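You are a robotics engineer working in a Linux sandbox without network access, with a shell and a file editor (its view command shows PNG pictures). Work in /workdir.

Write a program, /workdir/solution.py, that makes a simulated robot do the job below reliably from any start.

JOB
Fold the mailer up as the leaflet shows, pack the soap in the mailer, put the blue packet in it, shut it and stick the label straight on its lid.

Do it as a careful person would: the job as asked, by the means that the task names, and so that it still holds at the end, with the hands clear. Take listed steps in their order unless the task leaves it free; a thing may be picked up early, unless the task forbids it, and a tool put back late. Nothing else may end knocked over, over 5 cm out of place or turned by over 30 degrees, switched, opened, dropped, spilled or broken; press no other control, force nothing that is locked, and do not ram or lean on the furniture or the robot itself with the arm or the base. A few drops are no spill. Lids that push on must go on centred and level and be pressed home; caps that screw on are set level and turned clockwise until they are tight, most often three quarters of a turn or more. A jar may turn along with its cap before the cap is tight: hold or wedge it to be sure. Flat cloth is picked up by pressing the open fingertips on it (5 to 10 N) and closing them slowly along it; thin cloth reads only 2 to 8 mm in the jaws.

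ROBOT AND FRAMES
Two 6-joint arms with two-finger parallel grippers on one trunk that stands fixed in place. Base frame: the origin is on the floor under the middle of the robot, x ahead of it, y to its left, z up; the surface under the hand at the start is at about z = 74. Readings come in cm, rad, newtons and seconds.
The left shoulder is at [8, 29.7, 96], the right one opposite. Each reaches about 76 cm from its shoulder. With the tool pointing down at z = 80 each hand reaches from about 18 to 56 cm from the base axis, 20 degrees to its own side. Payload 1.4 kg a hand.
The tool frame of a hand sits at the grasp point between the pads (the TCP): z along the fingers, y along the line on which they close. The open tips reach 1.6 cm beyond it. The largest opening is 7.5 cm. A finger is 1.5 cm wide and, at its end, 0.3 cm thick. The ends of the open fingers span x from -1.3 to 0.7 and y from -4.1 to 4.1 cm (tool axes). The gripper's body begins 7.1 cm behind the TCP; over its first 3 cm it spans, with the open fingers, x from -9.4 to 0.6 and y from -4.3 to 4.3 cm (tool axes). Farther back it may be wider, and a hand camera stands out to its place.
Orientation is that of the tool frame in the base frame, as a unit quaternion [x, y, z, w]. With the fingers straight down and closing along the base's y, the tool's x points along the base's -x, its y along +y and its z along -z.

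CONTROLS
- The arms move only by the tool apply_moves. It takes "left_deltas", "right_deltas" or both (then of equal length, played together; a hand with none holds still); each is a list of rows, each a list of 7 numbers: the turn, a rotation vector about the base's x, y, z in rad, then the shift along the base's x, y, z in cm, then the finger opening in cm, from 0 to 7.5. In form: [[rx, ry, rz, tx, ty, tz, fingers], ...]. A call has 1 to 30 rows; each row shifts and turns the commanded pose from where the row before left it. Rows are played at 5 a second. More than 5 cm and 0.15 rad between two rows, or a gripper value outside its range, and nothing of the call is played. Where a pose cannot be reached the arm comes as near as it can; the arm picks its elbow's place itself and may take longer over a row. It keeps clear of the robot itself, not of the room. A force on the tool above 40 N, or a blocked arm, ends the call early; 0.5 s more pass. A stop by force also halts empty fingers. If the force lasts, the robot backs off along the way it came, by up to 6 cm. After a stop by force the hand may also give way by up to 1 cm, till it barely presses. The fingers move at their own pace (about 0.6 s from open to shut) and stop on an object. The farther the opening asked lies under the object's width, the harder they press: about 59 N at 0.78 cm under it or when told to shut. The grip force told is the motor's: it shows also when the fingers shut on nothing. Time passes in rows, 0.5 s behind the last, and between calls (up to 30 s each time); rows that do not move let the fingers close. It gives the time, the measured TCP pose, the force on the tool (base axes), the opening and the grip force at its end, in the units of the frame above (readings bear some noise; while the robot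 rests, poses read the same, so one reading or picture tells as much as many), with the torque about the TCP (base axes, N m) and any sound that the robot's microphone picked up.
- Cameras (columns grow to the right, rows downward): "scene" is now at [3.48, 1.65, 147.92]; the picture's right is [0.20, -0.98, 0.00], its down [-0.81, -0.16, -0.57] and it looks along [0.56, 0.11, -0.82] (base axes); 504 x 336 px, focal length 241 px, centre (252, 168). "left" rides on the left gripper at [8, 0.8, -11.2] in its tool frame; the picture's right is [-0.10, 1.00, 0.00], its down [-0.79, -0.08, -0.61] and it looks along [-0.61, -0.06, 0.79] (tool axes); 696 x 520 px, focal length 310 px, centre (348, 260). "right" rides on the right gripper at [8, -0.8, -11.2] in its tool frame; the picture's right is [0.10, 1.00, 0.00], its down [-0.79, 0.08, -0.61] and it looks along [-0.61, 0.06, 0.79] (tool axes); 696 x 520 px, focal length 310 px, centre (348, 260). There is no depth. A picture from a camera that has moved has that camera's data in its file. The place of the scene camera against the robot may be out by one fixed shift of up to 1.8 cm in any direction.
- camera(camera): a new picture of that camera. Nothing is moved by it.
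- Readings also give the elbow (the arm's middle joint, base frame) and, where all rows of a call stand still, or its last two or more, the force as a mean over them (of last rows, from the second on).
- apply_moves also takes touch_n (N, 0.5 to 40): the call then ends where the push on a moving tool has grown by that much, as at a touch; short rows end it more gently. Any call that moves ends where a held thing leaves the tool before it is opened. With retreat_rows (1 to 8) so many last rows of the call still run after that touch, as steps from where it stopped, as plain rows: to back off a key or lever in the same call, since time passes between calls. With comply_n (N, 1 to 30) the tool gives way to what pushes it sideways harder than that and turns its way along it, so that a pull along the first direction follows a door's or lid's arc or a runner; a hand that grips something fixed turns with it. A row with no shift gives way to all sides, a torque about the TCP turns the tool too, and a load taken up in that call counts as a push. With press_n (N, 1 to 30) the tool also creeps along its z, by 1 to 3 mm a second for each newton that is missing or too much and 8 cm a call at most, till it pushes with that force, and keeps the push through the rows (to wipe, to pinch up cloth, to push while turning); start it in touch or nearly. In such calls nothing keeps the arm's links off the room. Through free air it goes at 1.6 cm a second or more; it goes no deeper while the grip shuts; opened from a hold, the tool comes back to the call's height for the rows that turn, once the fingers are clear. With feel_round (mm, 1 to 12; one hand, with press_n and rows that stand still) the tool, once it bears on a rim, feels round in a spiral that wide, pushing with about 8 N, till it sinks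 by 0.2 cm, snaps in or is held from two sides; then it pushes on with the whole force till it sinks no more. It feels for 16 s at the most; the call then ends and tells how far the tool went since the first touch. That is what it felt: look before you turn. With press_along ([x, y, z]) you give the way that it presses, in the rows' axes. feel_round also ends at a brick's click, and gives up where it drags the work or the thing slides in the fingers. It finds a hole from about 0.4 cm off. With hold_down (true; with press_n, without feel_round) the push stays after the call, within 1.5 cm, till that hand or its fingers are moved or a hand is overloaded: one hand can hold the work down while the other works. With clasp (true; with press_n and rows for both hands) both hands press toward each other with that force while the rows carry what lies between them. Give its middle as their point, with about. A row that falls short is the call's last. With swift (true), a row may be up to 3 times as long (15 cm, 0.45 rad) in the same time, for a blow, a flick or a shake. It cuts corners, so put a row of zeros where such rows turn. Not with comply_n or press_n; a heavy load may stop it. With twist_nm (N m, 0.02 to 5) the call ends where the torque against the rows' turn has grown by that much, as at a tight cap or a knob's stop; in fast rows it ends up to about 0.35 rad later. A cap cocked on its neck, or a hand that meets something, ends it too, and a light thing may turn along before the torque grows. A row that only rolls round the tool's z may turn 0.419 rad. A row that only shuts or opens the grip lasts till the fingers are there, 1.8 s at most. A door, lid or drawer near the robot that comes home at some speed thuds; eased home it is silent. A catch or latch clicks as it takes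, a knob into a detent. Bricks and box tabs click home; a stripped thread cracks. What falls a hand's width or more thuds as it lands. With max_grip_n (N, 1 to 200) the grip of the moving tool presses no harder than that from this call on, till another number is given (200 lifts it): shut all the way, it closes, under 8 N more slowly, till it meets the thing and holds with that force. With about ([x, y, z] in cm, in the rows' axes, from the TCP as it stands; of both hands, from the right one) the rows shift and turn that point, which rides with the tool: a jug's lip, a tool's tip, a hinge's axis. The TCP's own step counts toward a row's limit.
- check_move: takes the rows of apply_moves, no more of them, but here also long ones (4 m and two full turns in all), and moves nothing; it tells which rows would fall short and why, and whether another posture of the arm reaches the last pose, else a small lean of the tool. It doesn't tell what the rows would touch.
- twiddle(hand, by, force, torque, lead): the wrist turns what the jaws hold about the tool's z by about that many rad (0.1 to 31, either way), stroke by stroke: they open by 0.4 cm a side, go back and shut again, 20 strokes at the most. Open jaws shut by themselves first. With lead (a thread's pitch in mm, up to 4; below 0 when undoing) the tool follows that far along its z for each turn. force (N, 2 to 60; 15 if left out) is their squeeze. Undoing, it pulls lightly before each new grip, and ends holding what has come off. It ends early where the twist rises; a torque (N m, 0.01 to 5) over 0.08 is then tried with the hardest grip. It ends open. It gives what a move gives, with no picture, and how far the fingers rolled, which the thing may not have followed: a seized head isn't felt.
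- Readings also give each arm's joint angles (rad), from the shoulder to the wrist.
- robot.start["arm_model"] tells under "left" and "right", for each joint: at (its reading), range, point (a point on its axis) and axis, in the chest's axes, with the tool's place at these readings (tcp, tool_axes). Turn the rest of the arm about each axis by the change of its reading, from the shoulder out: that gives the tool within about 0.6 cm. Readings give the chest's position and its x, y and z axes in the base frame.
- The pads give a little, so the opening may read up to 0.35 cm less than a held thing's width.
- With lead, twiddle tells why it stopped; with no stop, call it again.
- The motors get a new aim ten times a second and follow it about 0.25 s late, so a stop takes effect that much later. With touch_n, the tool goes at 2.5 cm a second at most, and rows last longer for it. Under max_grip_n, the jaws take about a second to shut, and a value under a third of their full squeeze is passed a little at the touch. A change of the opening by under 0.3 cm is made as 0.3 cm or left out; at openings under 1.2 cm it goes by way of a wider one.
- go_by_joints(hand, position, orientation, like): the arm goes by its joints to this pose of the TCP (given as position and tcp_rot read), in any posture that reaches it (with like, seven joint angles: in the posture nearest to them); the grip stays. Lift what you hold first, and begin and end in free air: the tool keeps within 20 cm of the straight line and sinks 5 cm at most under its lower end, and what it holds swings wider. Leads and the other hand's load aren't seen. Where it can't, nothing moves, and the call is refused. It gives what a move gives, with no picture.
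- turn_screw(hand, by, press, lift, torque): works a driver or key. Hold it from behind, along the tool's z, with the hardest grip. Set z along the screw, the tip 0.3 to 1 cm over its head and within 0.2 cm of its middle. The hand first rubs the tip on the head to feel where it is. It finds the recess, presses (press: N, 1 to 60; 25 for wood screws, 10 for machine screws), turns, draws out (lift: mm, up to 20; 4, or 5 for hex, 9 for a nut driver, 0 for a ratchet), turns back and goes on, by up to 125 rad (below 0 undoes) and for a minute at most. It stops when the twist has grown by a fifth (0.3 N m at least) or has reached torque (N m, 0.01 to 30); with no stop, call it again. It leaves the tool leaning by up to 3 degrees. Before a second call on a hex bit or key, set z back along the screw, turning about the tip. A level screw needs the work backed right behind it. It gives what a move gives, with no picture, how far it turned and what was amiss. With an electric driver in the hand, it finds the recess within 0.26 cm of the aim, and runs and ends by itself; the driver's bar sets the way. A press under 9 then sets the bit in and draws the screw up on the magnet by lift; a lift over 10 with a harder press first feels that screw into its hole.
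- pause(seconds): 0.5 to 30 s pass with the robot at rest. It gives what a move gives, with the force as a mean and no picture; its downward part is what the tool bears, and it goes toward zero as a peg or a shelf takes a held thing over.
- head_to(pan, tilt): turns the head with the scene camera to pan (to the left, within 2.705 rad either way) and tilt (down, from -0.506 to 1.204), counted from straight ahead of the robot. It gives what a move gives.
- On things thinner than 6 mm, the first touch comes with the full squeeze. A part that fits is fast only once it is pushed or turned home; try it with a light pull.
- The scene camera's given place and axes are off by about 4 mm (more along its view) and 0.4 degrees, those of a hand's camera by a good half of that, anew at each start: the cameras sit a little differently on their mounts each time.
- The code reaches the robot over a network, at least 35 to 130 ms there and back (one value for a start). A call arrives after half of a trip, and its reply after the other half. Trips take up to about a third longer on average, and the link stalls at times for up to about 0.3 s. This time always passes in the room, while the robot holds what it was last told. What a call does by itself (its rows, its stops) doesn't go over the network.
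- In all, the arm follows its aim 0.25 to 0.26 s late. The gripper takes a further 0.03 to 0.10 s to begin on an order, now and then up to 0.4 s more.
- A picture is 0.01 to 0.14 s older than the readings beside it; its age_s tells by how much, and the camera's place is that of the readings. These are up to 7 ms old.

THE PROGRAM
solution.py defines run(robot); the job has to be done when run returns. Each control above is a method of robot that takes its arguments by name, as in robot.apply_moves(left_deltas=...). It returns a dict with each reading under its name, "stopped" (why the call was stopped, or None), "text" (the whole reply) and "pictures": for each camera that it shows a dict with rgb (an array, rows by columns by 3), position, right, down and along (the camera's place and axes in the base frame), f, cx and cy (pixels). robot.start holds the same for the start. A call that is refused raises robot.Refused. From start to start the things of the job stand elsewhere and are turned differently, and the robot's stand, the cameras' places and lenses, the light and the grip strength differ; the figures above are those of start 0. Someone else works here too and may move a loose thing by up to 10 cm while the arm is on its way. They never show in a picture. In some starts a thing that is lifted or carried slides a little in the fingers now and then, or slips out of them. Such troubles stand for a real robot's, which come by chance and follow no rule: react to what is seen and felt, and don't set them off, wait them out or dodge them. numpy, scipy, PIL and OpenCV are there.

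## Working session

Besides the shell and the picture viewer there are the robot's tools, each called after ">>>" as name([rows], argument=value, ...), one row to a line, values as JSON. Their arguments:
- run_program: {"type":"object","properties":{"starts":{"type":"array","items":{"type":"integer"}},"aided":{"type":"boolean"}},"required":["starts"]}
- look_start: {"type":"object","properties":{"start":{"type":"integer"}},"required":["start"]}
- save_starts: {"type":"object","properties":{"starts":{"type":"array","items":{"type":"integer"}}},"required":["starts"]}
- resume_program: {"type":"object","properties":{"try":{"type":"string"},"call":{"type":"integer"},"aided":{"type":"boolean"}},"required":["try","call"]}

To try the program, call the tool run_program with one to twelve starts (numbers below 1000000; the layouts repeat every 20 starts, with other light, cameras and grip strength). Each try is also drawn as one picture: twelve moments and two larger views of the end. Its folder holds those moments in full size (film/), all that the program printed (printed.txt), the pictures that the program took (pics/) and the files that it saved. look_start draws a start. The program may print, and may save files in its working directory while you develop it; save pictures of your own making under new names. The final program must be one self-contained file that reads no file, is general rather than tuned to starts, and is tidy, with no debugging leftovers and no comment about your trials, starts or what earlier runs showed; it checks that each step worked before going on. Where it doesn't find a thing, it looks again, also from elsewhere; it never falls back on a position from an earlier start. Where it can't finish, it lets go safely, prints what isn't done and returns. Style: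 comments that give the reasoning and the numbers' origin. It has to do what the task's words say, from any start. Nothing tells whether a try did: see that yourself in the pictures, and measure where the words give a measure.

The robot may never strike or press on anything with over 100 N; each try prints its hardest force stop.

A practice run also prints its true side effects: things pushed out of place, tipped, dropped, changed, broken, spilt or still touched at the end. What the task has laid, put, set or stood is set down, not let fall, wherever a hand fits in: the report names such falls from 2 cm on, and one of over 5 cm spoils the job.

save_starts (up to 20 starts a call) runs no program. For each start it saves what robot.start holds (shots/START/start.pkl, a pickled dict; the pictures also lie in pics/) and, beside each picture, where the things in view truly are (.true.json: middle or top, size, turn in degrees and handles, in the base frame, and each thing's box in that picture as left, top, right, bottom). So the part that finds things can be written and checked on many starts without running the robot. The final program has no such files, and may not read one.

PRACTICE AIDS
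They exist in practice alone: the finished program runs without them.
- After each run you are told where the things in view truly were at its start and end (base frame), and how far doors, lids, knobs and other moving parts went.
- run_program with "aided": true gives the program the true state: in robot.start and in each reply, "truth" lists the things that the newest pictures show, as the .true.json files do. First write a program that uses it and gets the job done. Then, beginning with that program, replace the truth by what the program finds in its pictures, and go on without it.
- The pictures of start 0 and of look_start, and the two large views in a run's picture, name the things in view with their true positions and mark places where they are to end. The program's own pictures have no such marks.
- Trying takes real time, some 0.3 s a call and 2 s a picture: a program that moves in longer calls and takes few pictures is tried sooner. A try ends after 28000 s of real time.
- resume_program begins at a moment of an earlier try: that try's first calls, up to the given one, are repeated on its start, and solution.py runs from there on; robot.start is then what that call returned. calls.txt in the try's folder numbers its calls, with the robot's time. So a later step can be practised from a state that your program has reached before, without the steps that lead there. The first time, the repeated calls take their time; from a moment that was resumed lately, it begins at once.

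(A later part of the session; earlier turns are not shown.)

```bash
cd /workdir; tail -22 runs/046_start3/solution.py | cut -c1-260; grep -v "^   pic" runs/046_start3/log.txt | cut -c1-170 | sed -n 1,75p
```

```text
    for st in((5,106,1.4),(15,106,2),(25,107,2.5),(35,108,2.9),(45,110,3.1),(55,113,3.5),(63,114,3.8),(70,110,3.8)):
        do(rig,m,arm,[roof(*st)],5,f'lid{st[0]}',max_grip_n=25)
        if st[0] in(25,63): snap(rig,arm,'a')
    ex(rig,lid=70,tuck=100)
    P=lambda w,e: hand(*arc(2.5,5.15,9.97-e,90-w,-1)+np.array([0,0,5.45+.25]),90,-10,20,4.5,0,1)
    for w in(74,82,90): do(rig,m,arm,[P(w,3.5)],4,f'lid{w}')
    do(rig,m,arm,[P(97,3.5)],1,'home',touch_n=12); snap(rig,arm,'a'); rig.wait(5)
    do(rig,m,arm,[(shift(z=8)@P(90,3.5)[0],4.5)],5,'up'); ex(rig,lid=90,tuck=90); snap(rig,arm,'a'); rig.wait(3); rep(rig,'shut'); keep(rig,'shut')
@guarded
def run(robot):
    rig,d=restore(robot,'041_start3/keep_ears.pkl'); L,R=rig.arms; m=tm(rig).changed(dict(x=39,y=4,yaw=-90))
    raise_side(rig,R,m); roll(rig,R,m,[(60,0,0),(92,15,12),(92,60,20)]); R.busy=True; ex(rig,sideP=90,rimP=60,innerP=20)
    letgo(rig,L,m,90); earhold(rig,L)
    roll(rig,R,m,[(92,60,20),(92,92,30),(92,92,65)])
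    click(rig,R,m); ex(rig,rimP=90,innerP=90); do(rig,m,R,[(None,0)]*3,4,'shut',max_grip_n=15)
    unhold(rig,L,5); rig.mailer=rig.mailer.changed(dict(back=90))
    raise_side2(rig,L,m); roll(rig,L,m,[(60,0,0),(92,15,12),(92,92,25),(92,92,65)]); click(rig,L,m); leave(rig,L,m); leave(rig,R,m); L.busy=R.busy=False
    for a in rig.arms: rig.travel(a,rig.rest_pose(a))
    soap,packet=true_thing(rig,'soap'),true_thing(rig,'blue packet'); rig.wait(); m=tm(rig); keep(rig,'side2',soap=soap,packet=packet)
    transfer(rig,L,soap,(8.5,5.2,1.9),90,[m.frame@shift(2.55,0,.3)@rz(a) for a in(0,180)]); m=tm(rig)
    transfer(rig,L,packet,(6,4.2,1.7),0,[m.frame@shift(-4.6,0,.3)@rz(a) for a in(90,-90)]); keep(rig,'packed')
    flaps(rig); shut(rig,R)
425 tilt l:e[-0.0,0.0,0.1] 0.7 F[1,-1,0] g0.27 | x=38.6 y=4.9 yaw=-90 tilt=13 z=3.9 fe-=83 front=72 side-=3 be-=82 back=75 fe+=84
427 in r:e[-0.1,-0.0,-0.4] 0.6 F[-1,-1,-1] g0.0 | inner+=4 rim+=5 side+=9 be+=82
430 down l:e[0.0,-0.2,0.5] 0.8 F[-2,5,13] g0.28 r:e[-0.2,-0.0,-0.1] 0.5 F[-1,-2,0] g1.09 | y=4.1 tilt=0 z=-0.1 inner+=8 front=91 rim+=9 side+=50 fe+=87
432 p90 r:e[-0.2,-0.1,-0.1] 0.5 F[-2,-1,0] g4.27 | side+=74
433 p119 r:e[-0.2,-0.3,-0.0] 0.8 F[0,-3,1] g6.42 | inner+=12 rim+=15 fe+=90 side+=90 be+=90
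434 p146 r:e[-0.2,-0.3,-0.1] 0.9 F[-2,-2,2] g6.43 | rim+=43 be+=93
435 p172 r:e[-0.2,-0.4,-0.0] 1.1 F[0,-2,2] g6.43 | rim+=63 inner+=20 be+=97
437 open l:e[0.0,-0.1,0.1] 0.6 F[0,0,0] g2.98 |
438 letgo l:e[0.1,-0.1,0.0] 0.7 F[0,-1,-1] g2.98 |
443 touch l:e[-0.4,0.1,0.2] 0.8 F[-3,0,6] g4.26 | rim+=65 inner+=17 side-=1 be+=93
444 in l:e[-0.4,0.2,0.1] 1.3 F[0,1,5] g3.33 | be+=90
445 in l:e[-0.0,0.2,0.2] 0.5 F[0,1,10] g2.53 | fe-=86 be-=86
447 press l:e[-0.1,0.2,0.2] 0.6 F[0,2,11] g2.51 |
449 p193 r:e[-0.2,-0.1,0.0] 0.4 F[0,0,2] g6.44 | rim+=86
450 p214 r:e[-0.2,-0.1,0.0] 0.5 F[-2,-4,5] g5.88 | rim+=98 inner+=27
452 p232 r:e[0.0,0.0,0.0] 0.0 F[0,0,2] g5.07 | x=39.1 inner+=44 be-=88 stopped in row 3 (right hand): the held thing left the tool; the comma
453 p249 r:e[0.3,0.5,0.1] 1.5 F[1,1,2] g4.48 | side+=89 inner+=49
454 g3 r:e[0.2,0.6,0.1] 1.6 F[0,1,2] g3.02 | inner+=58
456 g2.2 r:e[0.3,0.5,0.1] 1.6 F[0,0,3] g2.13 | inner+=70 rim+=92
457 g1.35 r:e[0.2,0.3,-0.2] 1.2 F[0,0,-4] g1.38 | inner+=100 rim+=73 the right forearm leant on something, up to 8 N
459 shut r:e[0.2,0.4,-0.2] 1.2 F[1,1,-1] g1.38 | the right forearm leant on something, up to 4 N
4.3
460 down r:e[0.2,0.3,0.2] 1.0 F[-1,0,6] g1.38 |
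462 down r:e[0.2,0.3,0.4] 1.0 F[0,0,8] g1.4 |
463 down r:e[0.3,0.2,0.6] 1.0 F[0,0,10] g1.43 |
464 open r:e[0.3,0.2,0.6] 1.0 F[-1,1,12] g1.43 |
465 up r:e[0.3,0.3,-0.2] 1.3 F[1,1,-1] g1.35 | tilt=2 z=0.3 inner+=102 fe-=89 be-=90 side-=3
468 shut r:e[0.2,0.2,-0.1] 1.0 F[1,1,-1] g0.98 | inner+=109 rim+=71
4.0
470 down r:e[0.2,0.1,-0.0] 0.7 F[1,0,0] g0.87 | inner+=107 rim+=73 side-=1
471 down r:e[0.2,0.0,0.1] 0.5 F[0,0,4] g0.87 | tilt=0 z=-0.1
472 down r:e[0.1,0.1,0.5] 0.5 F[1,0,16] g0.87 |
473 open r:e[-0.1,-0.0,-0.1] 0.8 F[0,1,0] g1.47 | inner+=101 rim+=78
474 up r:e[-0.1,-0.0,-0.2] 0.8 F[-1,0,0] g1.47 |
477 shut r:e[-0.1,0.1,-0.2] 0.6 F[0,-1,-1] g0.93 |
9.7
478 down r:e[-0.1,0.1,0.2] 0.7 F[-1,-2,7] g0.93 | rim+=80
479 down r:e[-0.1,0.0,0.6] 0.7 F[-1,0,12] g0.93 | heard: click
480 open r:e[-0.2,-0.1,0.1] 0.9 F[0,0,0] g1.53 | inner+=99
481 up r:e[-0.1,-0.0,-0.1] 0.8 F[0,0,-1] g1.53 |
483 shut r:e[-0.1,0.1,-0.1] 0.5 F[-1,0,0] g0.88 |
484 unhold | be-=82 fe-=83
491 tilt r:e[-0.2,-0.2,-0.1] 1.0 F[0,2,1] g0.88 | tilt=8 z=1.4 back=89
493 in l:e[0.0,0.2,-0.0] 0.6 F[1,0,-1] g0.0 | inner-=3 rim-=4 side-=7
495 down r:e[-0.1,-0.1,0.1] 1.0 F[-1,-1,3] g0.88 l:e[0.1,0.3,0.0] 1.0 F[1,2,-1] g1.09 | tilt=0 z=0.1 inner-=9 rim-=10 side-=47 fe-=86
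497 p90 l:e[0.1,0.3,0.1] 0.9 F[2,0,-1] g4.27 | inner-=7 rim-=8 side-=72 fe-=88
498 p119 l:e[-0.0,0.4,0.2] 0.8 F[0,3,1] g6.38 | inner-=10 rim-=12 fe-=90 side-=90
500 p164 l:e[0.1,0.3,0.3] 0.7 F[0,1,3] g6.39 | rim-=54 inner-=14 be-=90
501 p209 l:e[-0.0,-0.1,0.3] 0.6 F[-2,1,2] g6.09 | rim-=99
502 p229 l:e[0.1,-0.3,0.4] 1.4 F[0,0,3] g5.19 | inner-=27
504 p249 l:e[0.1,-0.6,0.4] 1.7 F[0,-2,2] g4.61 | inner-=40
505 g3 l:e[0.2,-0.5,0.4] 1.7 F[0,-1,1] g3.03 | inner-=50
506 g2.2 l:e[0.1,-0.4,0.4] 1.2 F[0,0,1] g2.19 | inner-=61
507 g1.35 l:e[0.1,-0.2,0.2] 1.0 F[1,1,0] g1.48 | inner-=94 rim-=76
510 shut l:e[0.1,-0.2,0.2] 1.0 F[1,0,-1] g1.44 |
8.0
511 down l:e[0.0,-0.1,0.5] 1.0 F[0,1,5] g1.44 | inner-=96
512 down l:e[0.0,-0.1,0.6] 0.9 F[-2,1,13] g1.47 |
514 down l:e[0.3,-0.1,0.8] 1.0 F[-4,4,6] g1.22 | inner-=105 rim-=70 the left forearm leant on something, up to 11 N
516 open l:e[0.5,-0.1,0.9] 1.6 F[1,0,1] g1.49 | inner-=99 rim-=74 the left forearm leant on something, up to 10 N
517 up l:e[0.3,-0.1,0.2] 1.0 F[0,0,-2] g1.48 | tilt=2 rim+=82
520 shut l:e[0.2,0.2,0.2] 0.6 F[2,0,0] g0.93 | y=4.5 inner-=109 rim-=72
9.3
521 down l:e[0.1,0.2,0.4] 0.6 F[0,1,1] g0.92 |
522 down l:e[0.2,0.2,0.5] 0.5 F[0,1,7] g0.92 | tilt=0 inner-=106 rim-=74
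524 down l:e[0.2,0.2,0.9] 0.5 F[-4,2,11] g0.93 | inner-=100 rim-=80 the left forearm leant on something, up to 8 N heard: click
526 open l:e[0.3,0.2,1.0] 0.8 F[0,0,0] g1.53 | the left forearm leant on something, up to 7 N
527 up l:e[0.1,0.1,0.1] 0.5 F[0,0,0] g1.53 |
528 open l:e[0.0,-0.0,0.1] 0.4 F[0,1,-1] g4.03 |
530 up l:e[-0.1,0.1,0.1] 0.4 F[0,1,0] g4.03 |
531 open r:e[-0.2,0.0,0.0] 0.9 F[-1,0,0] g3.98 |
533 up r:e[-0.2,0.1,-0.2] 1.1 F[1,1,0] g3.98 |
KEEP side2 call 248
    slack 1.09 front:0.0@-0,5 floor:0.5@1,0 lid:0.6@-0,7 table:0.8@1,0
556 grip l:e[-0.1,-0.2,0.3] 0.3 F[0,1,0] g5.22 |
```

```bash
cd /workdir && ls && ls dev dev/lib && wc -l dev/lib/*.py dev/dbg.py dev/x_054.py
```

```text
dev
pics
runs
shots
solution.py
start0
tab.py
v
dev:
base0.py
base1.py
cal1.pkl
cal1.py
cal2.py
cal3.py
dbg.py
dry
e.py
e1.py
e_ears.py
e_walls.py
kin.py
lay.py
lg
lib
lib_054
mk.sh
o1.py
o2.py
o3.py
o4.py
o5.py
o6.py
o7.py
off.py
sheet.py
t1.py
t2.py
vv.py
vw.py
x.py
x_054.py

dev/lib:
a_geom.py
b_mailer.py
c_vision.py
d_room.py
d_things.py
e_rig.py
f_tray.py
  205 dev/lib/a_geom.py
   94 dev/lib/b_mailer.py
  269 dev/lib/c_vision.py
   79 dev/lib/d_room.py
   99 dev/lib/d_things.py
  409 dev/lib/e_rig.py
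  447 dev/lib/f_tray.py
  110 dev/dbg.py
  272 dev/x_054.py
 1984 total
```

```bash
cd /workdir && cat dev/lib/a_geom.py dev/lib/b_mailer.py
```

```text
import re

import cv2
import numpy as np
from scipy.ndimage import map_coordinates
from scipy.optimize import least_squares
from scipy.spatial.distance import cdist
from scipy.spatial.transform import Rotation

TABLE = 74.0            # height of the table top; the calibration absorbs what it is off by
UP = np.array([0.0, 0.0, 1.0])


class Failed(Exception):
    """A step of the job could not be done."""


# --------------------------------------------------------------------------- geometry
# Poses are 4 x 4 matrices, lengths are in cm and angles in degrees (joints: rad).

def shift(x=0.0, y=0.0, z=0.0):
    T = np.eye(4)
    T[:3, 3] = x, y, z
    return T


def turn(axis, degrees):
    """A turn about coordinate axis 0, 1 or 2."""
    c, s = np.cos(np.radians(degrees)), np.sin(np.radians(degrees))
    i, j = (axis + 1) % 3, (axis + 2) % 3
    T = np.eye(4)
    T[i, i], T[i, j], T[j, i], T[j, j] = c, -s, s, c
    return T


def rx(degrees):
    return turn(0, degrees)


def ry(degrees):
    return turn(1, degrees)


def rz(degrees):
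    return turn(2, degrees)


def pose(rotation, position):
    T = shift(*position)
    T[:3, :3] = rotation
    return T


def twist(v):
    """The pose given by a shift and a rotation vector in degrees."""
    return pose(cv2.Rodrigues(np.radians(np.asarray(v[3:6], float)))[0], v[:3])


def inv(T):
    return pose(T[:3, :3].T, -T[:3, :3].T @ T[:3, 3])


def at(T, points):
    return np.asarray(points, float) @ T[:3, :3].T + T[:3, 3]


def step_between(A, B):
    """Shift and rotation vector (rad) from pose A to pose B, in the outer axes."""
    return B[:3, 3] - A[:3, 3], Rotation.from_matrix(B[:3, :3] @ A[:3, :3].T).as_rotvec()


def blend(A, B, t):
    d, w = step_between(A, B)
    return pose(cv2.Rodrigues(w * t)[0] @ A[:3, :3], A[:3, 3] + d * t)


def on_table(x, y, yaw):
    return shift(x, y, TABLE) @ rz(yaw)


def yaw_of(T):
    return np.degrees(np.arctan2(T[1, 0], T[0, 0]))


def wrap(degrees, period=360):
    return (degrees + period / 2) % period - period / 2


def unit(v):
    v = np.asarray(v, float)
    return v / np.maximum(np.linalg.norm(v, axis=-1, keepdims=True), 1e-9)


DOWN = ry(180)          # fingers down, hand camera toward the robot
TIP = 1.6               # the fingertips' reach beyond the TCP
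FINGERTIP = TIP * UP


# --------------------------------------------------------------------------- the arms

class Arm:
    """Kinematics of one arm, and the difference between its readings and the truth.

    The link lengths and joint ranges are those of robot.start["arm_model"].
    """

    UPPER, FORE, FORE_BEND, WRIST = 26.4, 25.224, 0.2402, 7.4
    HAND = np.array([4.4, 0.0, 16.63])
    LOW = np.array([-2.583, -1.536, 0.36, -1.536, 0.035, -2.059])    # elbow: short of straight
    HIGH = np.array([3.019, 2.059, 3.054, 1.536, 3.107, 2.059])
    # Likely size of each error: six joint zeros (degrees), the foot's place (cm), and the
    # camera's shift (cm) and turn (degrees) on its mount.
    SPREAD = np.array([1.2, 0.4, 0.5, 3, 3, 3, 1.0, 1.0, 0.4, 0.3, 0.3, 0.5, 0.2, 0.2, 0.2])
    SAG = np.radians(0.4)   # the wrist gives about this much under a level hand's weight

    def __init__(self, name, start):
        self.name = name
        self.side = 1 if name == "left" else -1
        self.foot = np.array([6.0, 30.0 * self.side, 96.0])
        self.error = np.zeros(15)
        self.end = "-" if name == "left" else "+"       # the end of the mailer on its side
        self.anchor = None                      # while it is at work: the frame that it works in
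        self.take_reading(start)
        self.command = self.reading.copy()      # the commanded pose, as the robot counts it
        self.gap_command = min(self.gap, 7.5)
        self.mount = inv(self.reading) @ camera_pose(start["pictures"][name])

    def take_reading(self, reply):
        rotation = Rotation.from_quat(reply[self.name + "_tcp_rot"]).as_matrix()
        self.reading = pose(rotation, reply[self.name + "_position"])
        self.force = np.array(reply[self.name + "_ft_force"], float)
        self.gap = float(reply[self.name + "_finger_gap"])

    def frames(self, q):
        """Poses of the shoulder, elbow, the two wrist joints and the TCP."""
        d = np.degrees(q)
        bend = np.degrees(self.FORE_BEND)
        shoulder = shift(*self.foot) @ rz(-self.side * d[0]) @ shift(x=2.0)
        elbow = shoulder @ ry(d[1]) @ shift(z=self.UPPER)
        wrist = elbow @ ry(d[2] - bend) @ shift(z=self.FORE)
        knuckle = wrist @ ry(d[3] + bend) @ shift(z=self.WRIST)
        tcp = knuckle @ rx(self.side * (90 - d[4])) @ rz(-self.side * d[5]) @ shift(*self.HAND)
        return shoulder, elbow, wrist, knuckle, tcp

    def joints(self, T):
        """Inverse kinematics, elbow up. Beyond reach, the elbow angle falls out of range."""
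        R = T[:3, :3]
        knuckle = T[:3, 3] - R @ self.HAND - self.foot
        yaw = np.arctan2(knuckle[1], knuckle[0])
        out = np.array([np.cos(yaw), np.sin(yaw), 0.0])
        pitch = (np.arctan2(R[:, 2] @ out, R[2, 2]) + 0.5) % (2 * np.pi) - 0.5
        swing = np.arcsin(np.clip(R[1, 2] * out[0] - R[0, 2] * out[1], -1, 1))
        axis = np.cos(pitch) * out - np.sin(pitch) * UP
        roll = np.arctan2(R[:, 1] @ axis, R[:, 0] @ axis)
        r = knuckle @ out - 2.0 - self.WRIST * np.sin(pitch)
        h = knuckle[2] - self.WRIST * np.cos(pitch)
        c = (r * r + h * h - self.UPPER ** 2 - self.FORE ** 2) / (2 * self.UPPER * self.FORE)
        bend = np.arccos(np.clip(c, -1, 1)) - max(c - 1, 0)
        lift = np.arctan2(r, h) - np.arctan2(self.FORE * np.sin(bend),
                                             self.UPPER + self.FORE * np.cos(bend))
        elbow = bend + self.FORE_BEND
        return np.array([-self.side * yaw, lift, elbow, pitch - lift - elbow,
                         np.pi / 2 + self.side * swing, self.side * roll])

    def joint_errors(self, q, error):
        pitch = q[1] + q[2] + q[3]
        sag = [0, 0, 0, np.sin(pitch), -0.5 * np.cos(pitch) * np.cos(q[4]), 0]
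        return np.radians(error[:6]) + self.SAG * np.array(sag)

    def to_true(self, reading, error=None):
        error = self.error if error is None else error
        q = self.joints(reading)
        return shift(*error[6:9]) @ self.frames(q + self.joint_errors(q, error))[-1]

    def motor_joints(self, T):
        """The joint readings at which the tool truly has pose T."""
        q = self.joints(shift(*-self.error[6:9]) @ T)
        return q - self.joint_errors(q, self.error)

    def to_reading(self, T):
        return self.frames(self.motor_joints(T))[-1]

    def camera_at(self, reading, error=None):
        error = self.error if error is None else error
        return self.to_true(reading, error) @ self.mount @ twist(error[9:])

    def slack(self, T):
        """How far (rad) the tightest joint is from its end with the tool at T."""
        q = self.motor_joints(T)
        return min((q - self.LOW).min(), (self.HIGH - q).min())

    @property
    def here(self):
        return self.to_true(self.reading)

    @property
    def aim(self):
        return self.to_true(self.command)


def camera_pose(picture):
    return pose(np.array([picture["right"], picture["down"], picture["along"]]).T,
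                picture["position"])


# --------------------------------------------------------------------------- the mailer
# Mailer frame: origin on the table under the middle of the floor panel, x along its length,
# y toward the lid. The outlines were measured on a top view of the flat blank.

CARD = 0.3
WALL_Y, LID_Y, TUCK_Y, TUCK_END = 5.15, 10.45, 20.42, 25.05
EAR_X, SIDE_X, RIM_X, INNER_X, INNER_END, WING_X = 8.98, 9.33, 14.62, 15.31, 20.36, 8.18


def _panels():
    """name -> (parent, hinge frame whose x is the crease, outline on the flat blank)."""
    def both(half):
        return half + [(-x, y) for x, y in half[::-1]]

    def hinge(x, y, yaw):
        return shift(x, y, CARD / 2) @ rz(yaw)

    panels = {
        "floor": (None, None, both([(SIDE_X, -WALL_Y), (SIDE_X, WALL_Y)])),
        "front": ("floor", hinge(0, -WALL_Y, 180),
                  both([(0.5, -9.45), (1.05, -10.4), (EAR_X, -10.4), (EAR_X, -WALL_Y)])),
        "back": ("floor", hinge(0, WALL_Y, 0), both([(EAR_X, WALL_Y), (EAR_X, LID_Y)])),
        "lid": ("back", hinge(0, LID_Y, 0), both([(WING_X, LID_Y), (WING_X, TUCK_Y)])),
        "tuck": ("lid", hinge(0, TUCK_Y, 0),
                 both([(7.75, TUCK_Y), (7.7, 23.47), (7.05, 24.46), (6.09, TUCK_END)])),
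    }
    ear = [(EAR_X, 5.42), (13.4, 5.42), (13.7, 5.75), (13.7, 8.63), (11.2, 10.08), (EAR_X, 10.23)]
    wing = [(WING_X, 10.65), (9.56, 11.04), (11.06, 12.44), (12.57, 14.82), (12.57, 18.19),
            (WING_X, 19.74)]
    for s, tag in ((1, "+"), (-1, "-")):
        for name, parent, x, outline in (
                ("front ear", "front", EAR_X, [(x, -y) for x, y in ear[::-1]]),
                ("back ear", "back", EAR_X, ear),
                ("wing", "lid", WING_X, wing),
                ("side", "floor", SIDE_X, [(SIDE_X, -5.3), (RIM_X, -5.3), (RIM_X, 5.3), (SIDE_X, 5.3)]),
                ("rim", "side" + tag, RIM_X,
                 [(RIM_X, -4.9), (INNER_X, -4.87), (INNER_X, 4.87), (RIM_X, 4.9)]),
                ("inner", "rim" + tag, INNER_X,
                 [(INNER_X, -4.87), (INNER_END, -4.59), (INNER_END, 4.59), (INNER_X, 4.87)])):
            panels[name + tag] = (parent, hinge(s * x, 0, -90 * s),
                                  [(s * u, v) for u, v in outline][::s])
    return {name: (parent, frame, np.array(outline))
            for name, (parent, frame, outline) in panels.items()}


PANELS = _panels()


class Mailer:
    """Where the mailer lies, how far each crease is folded, and how far it is rocked back."""

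    def __init__(self, x, y, yaw):
        self.state = dict.fromkeys(PANELS, 0.0)
        self.state.update(x=x, y=y, yaw=yaw, rock=0.0)

    def __getitem__(self, key):
        return self.state[key]

    def changed(self, changes):
        other = Mailer(0, 0, 0)
        other.state = {**self.state, **changes}
        return other

    def moved(self, frame):
        return self.changed(dict(x=frame[0, 3], y=frame[1, 3], yaw=yaw_of(frame)))

    @property
    def frame(self):
        return on_table(self["x"], self["y"], self["yaw"])

    def placements(self):
        """For each panel, the pose that takes flat-blank coordinates to the room."""
        placed = {}
        for name, (parent, hinge, _) in PANELS.items():
            if parent is None:
                placed[name] = self.frame @ shift(y=WALL_Y) @ rx(-max(self["rock"], 0)) @ shift(y=-WALL_Y)
            elif self[name]:
                placed[name] = placed[parent] @ hinge @ rx(self[name]) @ inv(hinge)
            else:
                placed[name] = placed[parent]
        return placed

    def balls(self):
        """Points along all its edges, as balls of no size."""
        points = np.vstack([at(T, np.vstack([EDGE_SAMPLES[name][0][::4], facing(PANELS[name][2], T, T)]))
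                            for name, T in self.placements().items()])
        return np.c_[points, np.zeros(len(points))]


def folded(angles):
    """The panels' placements in the mailer's own frame, with the given creases folded."""
    return {name: shift(z=-TABLE) @ T for name, T in Mailer(0, 0, 0).changed(angles).placements().items()}
```

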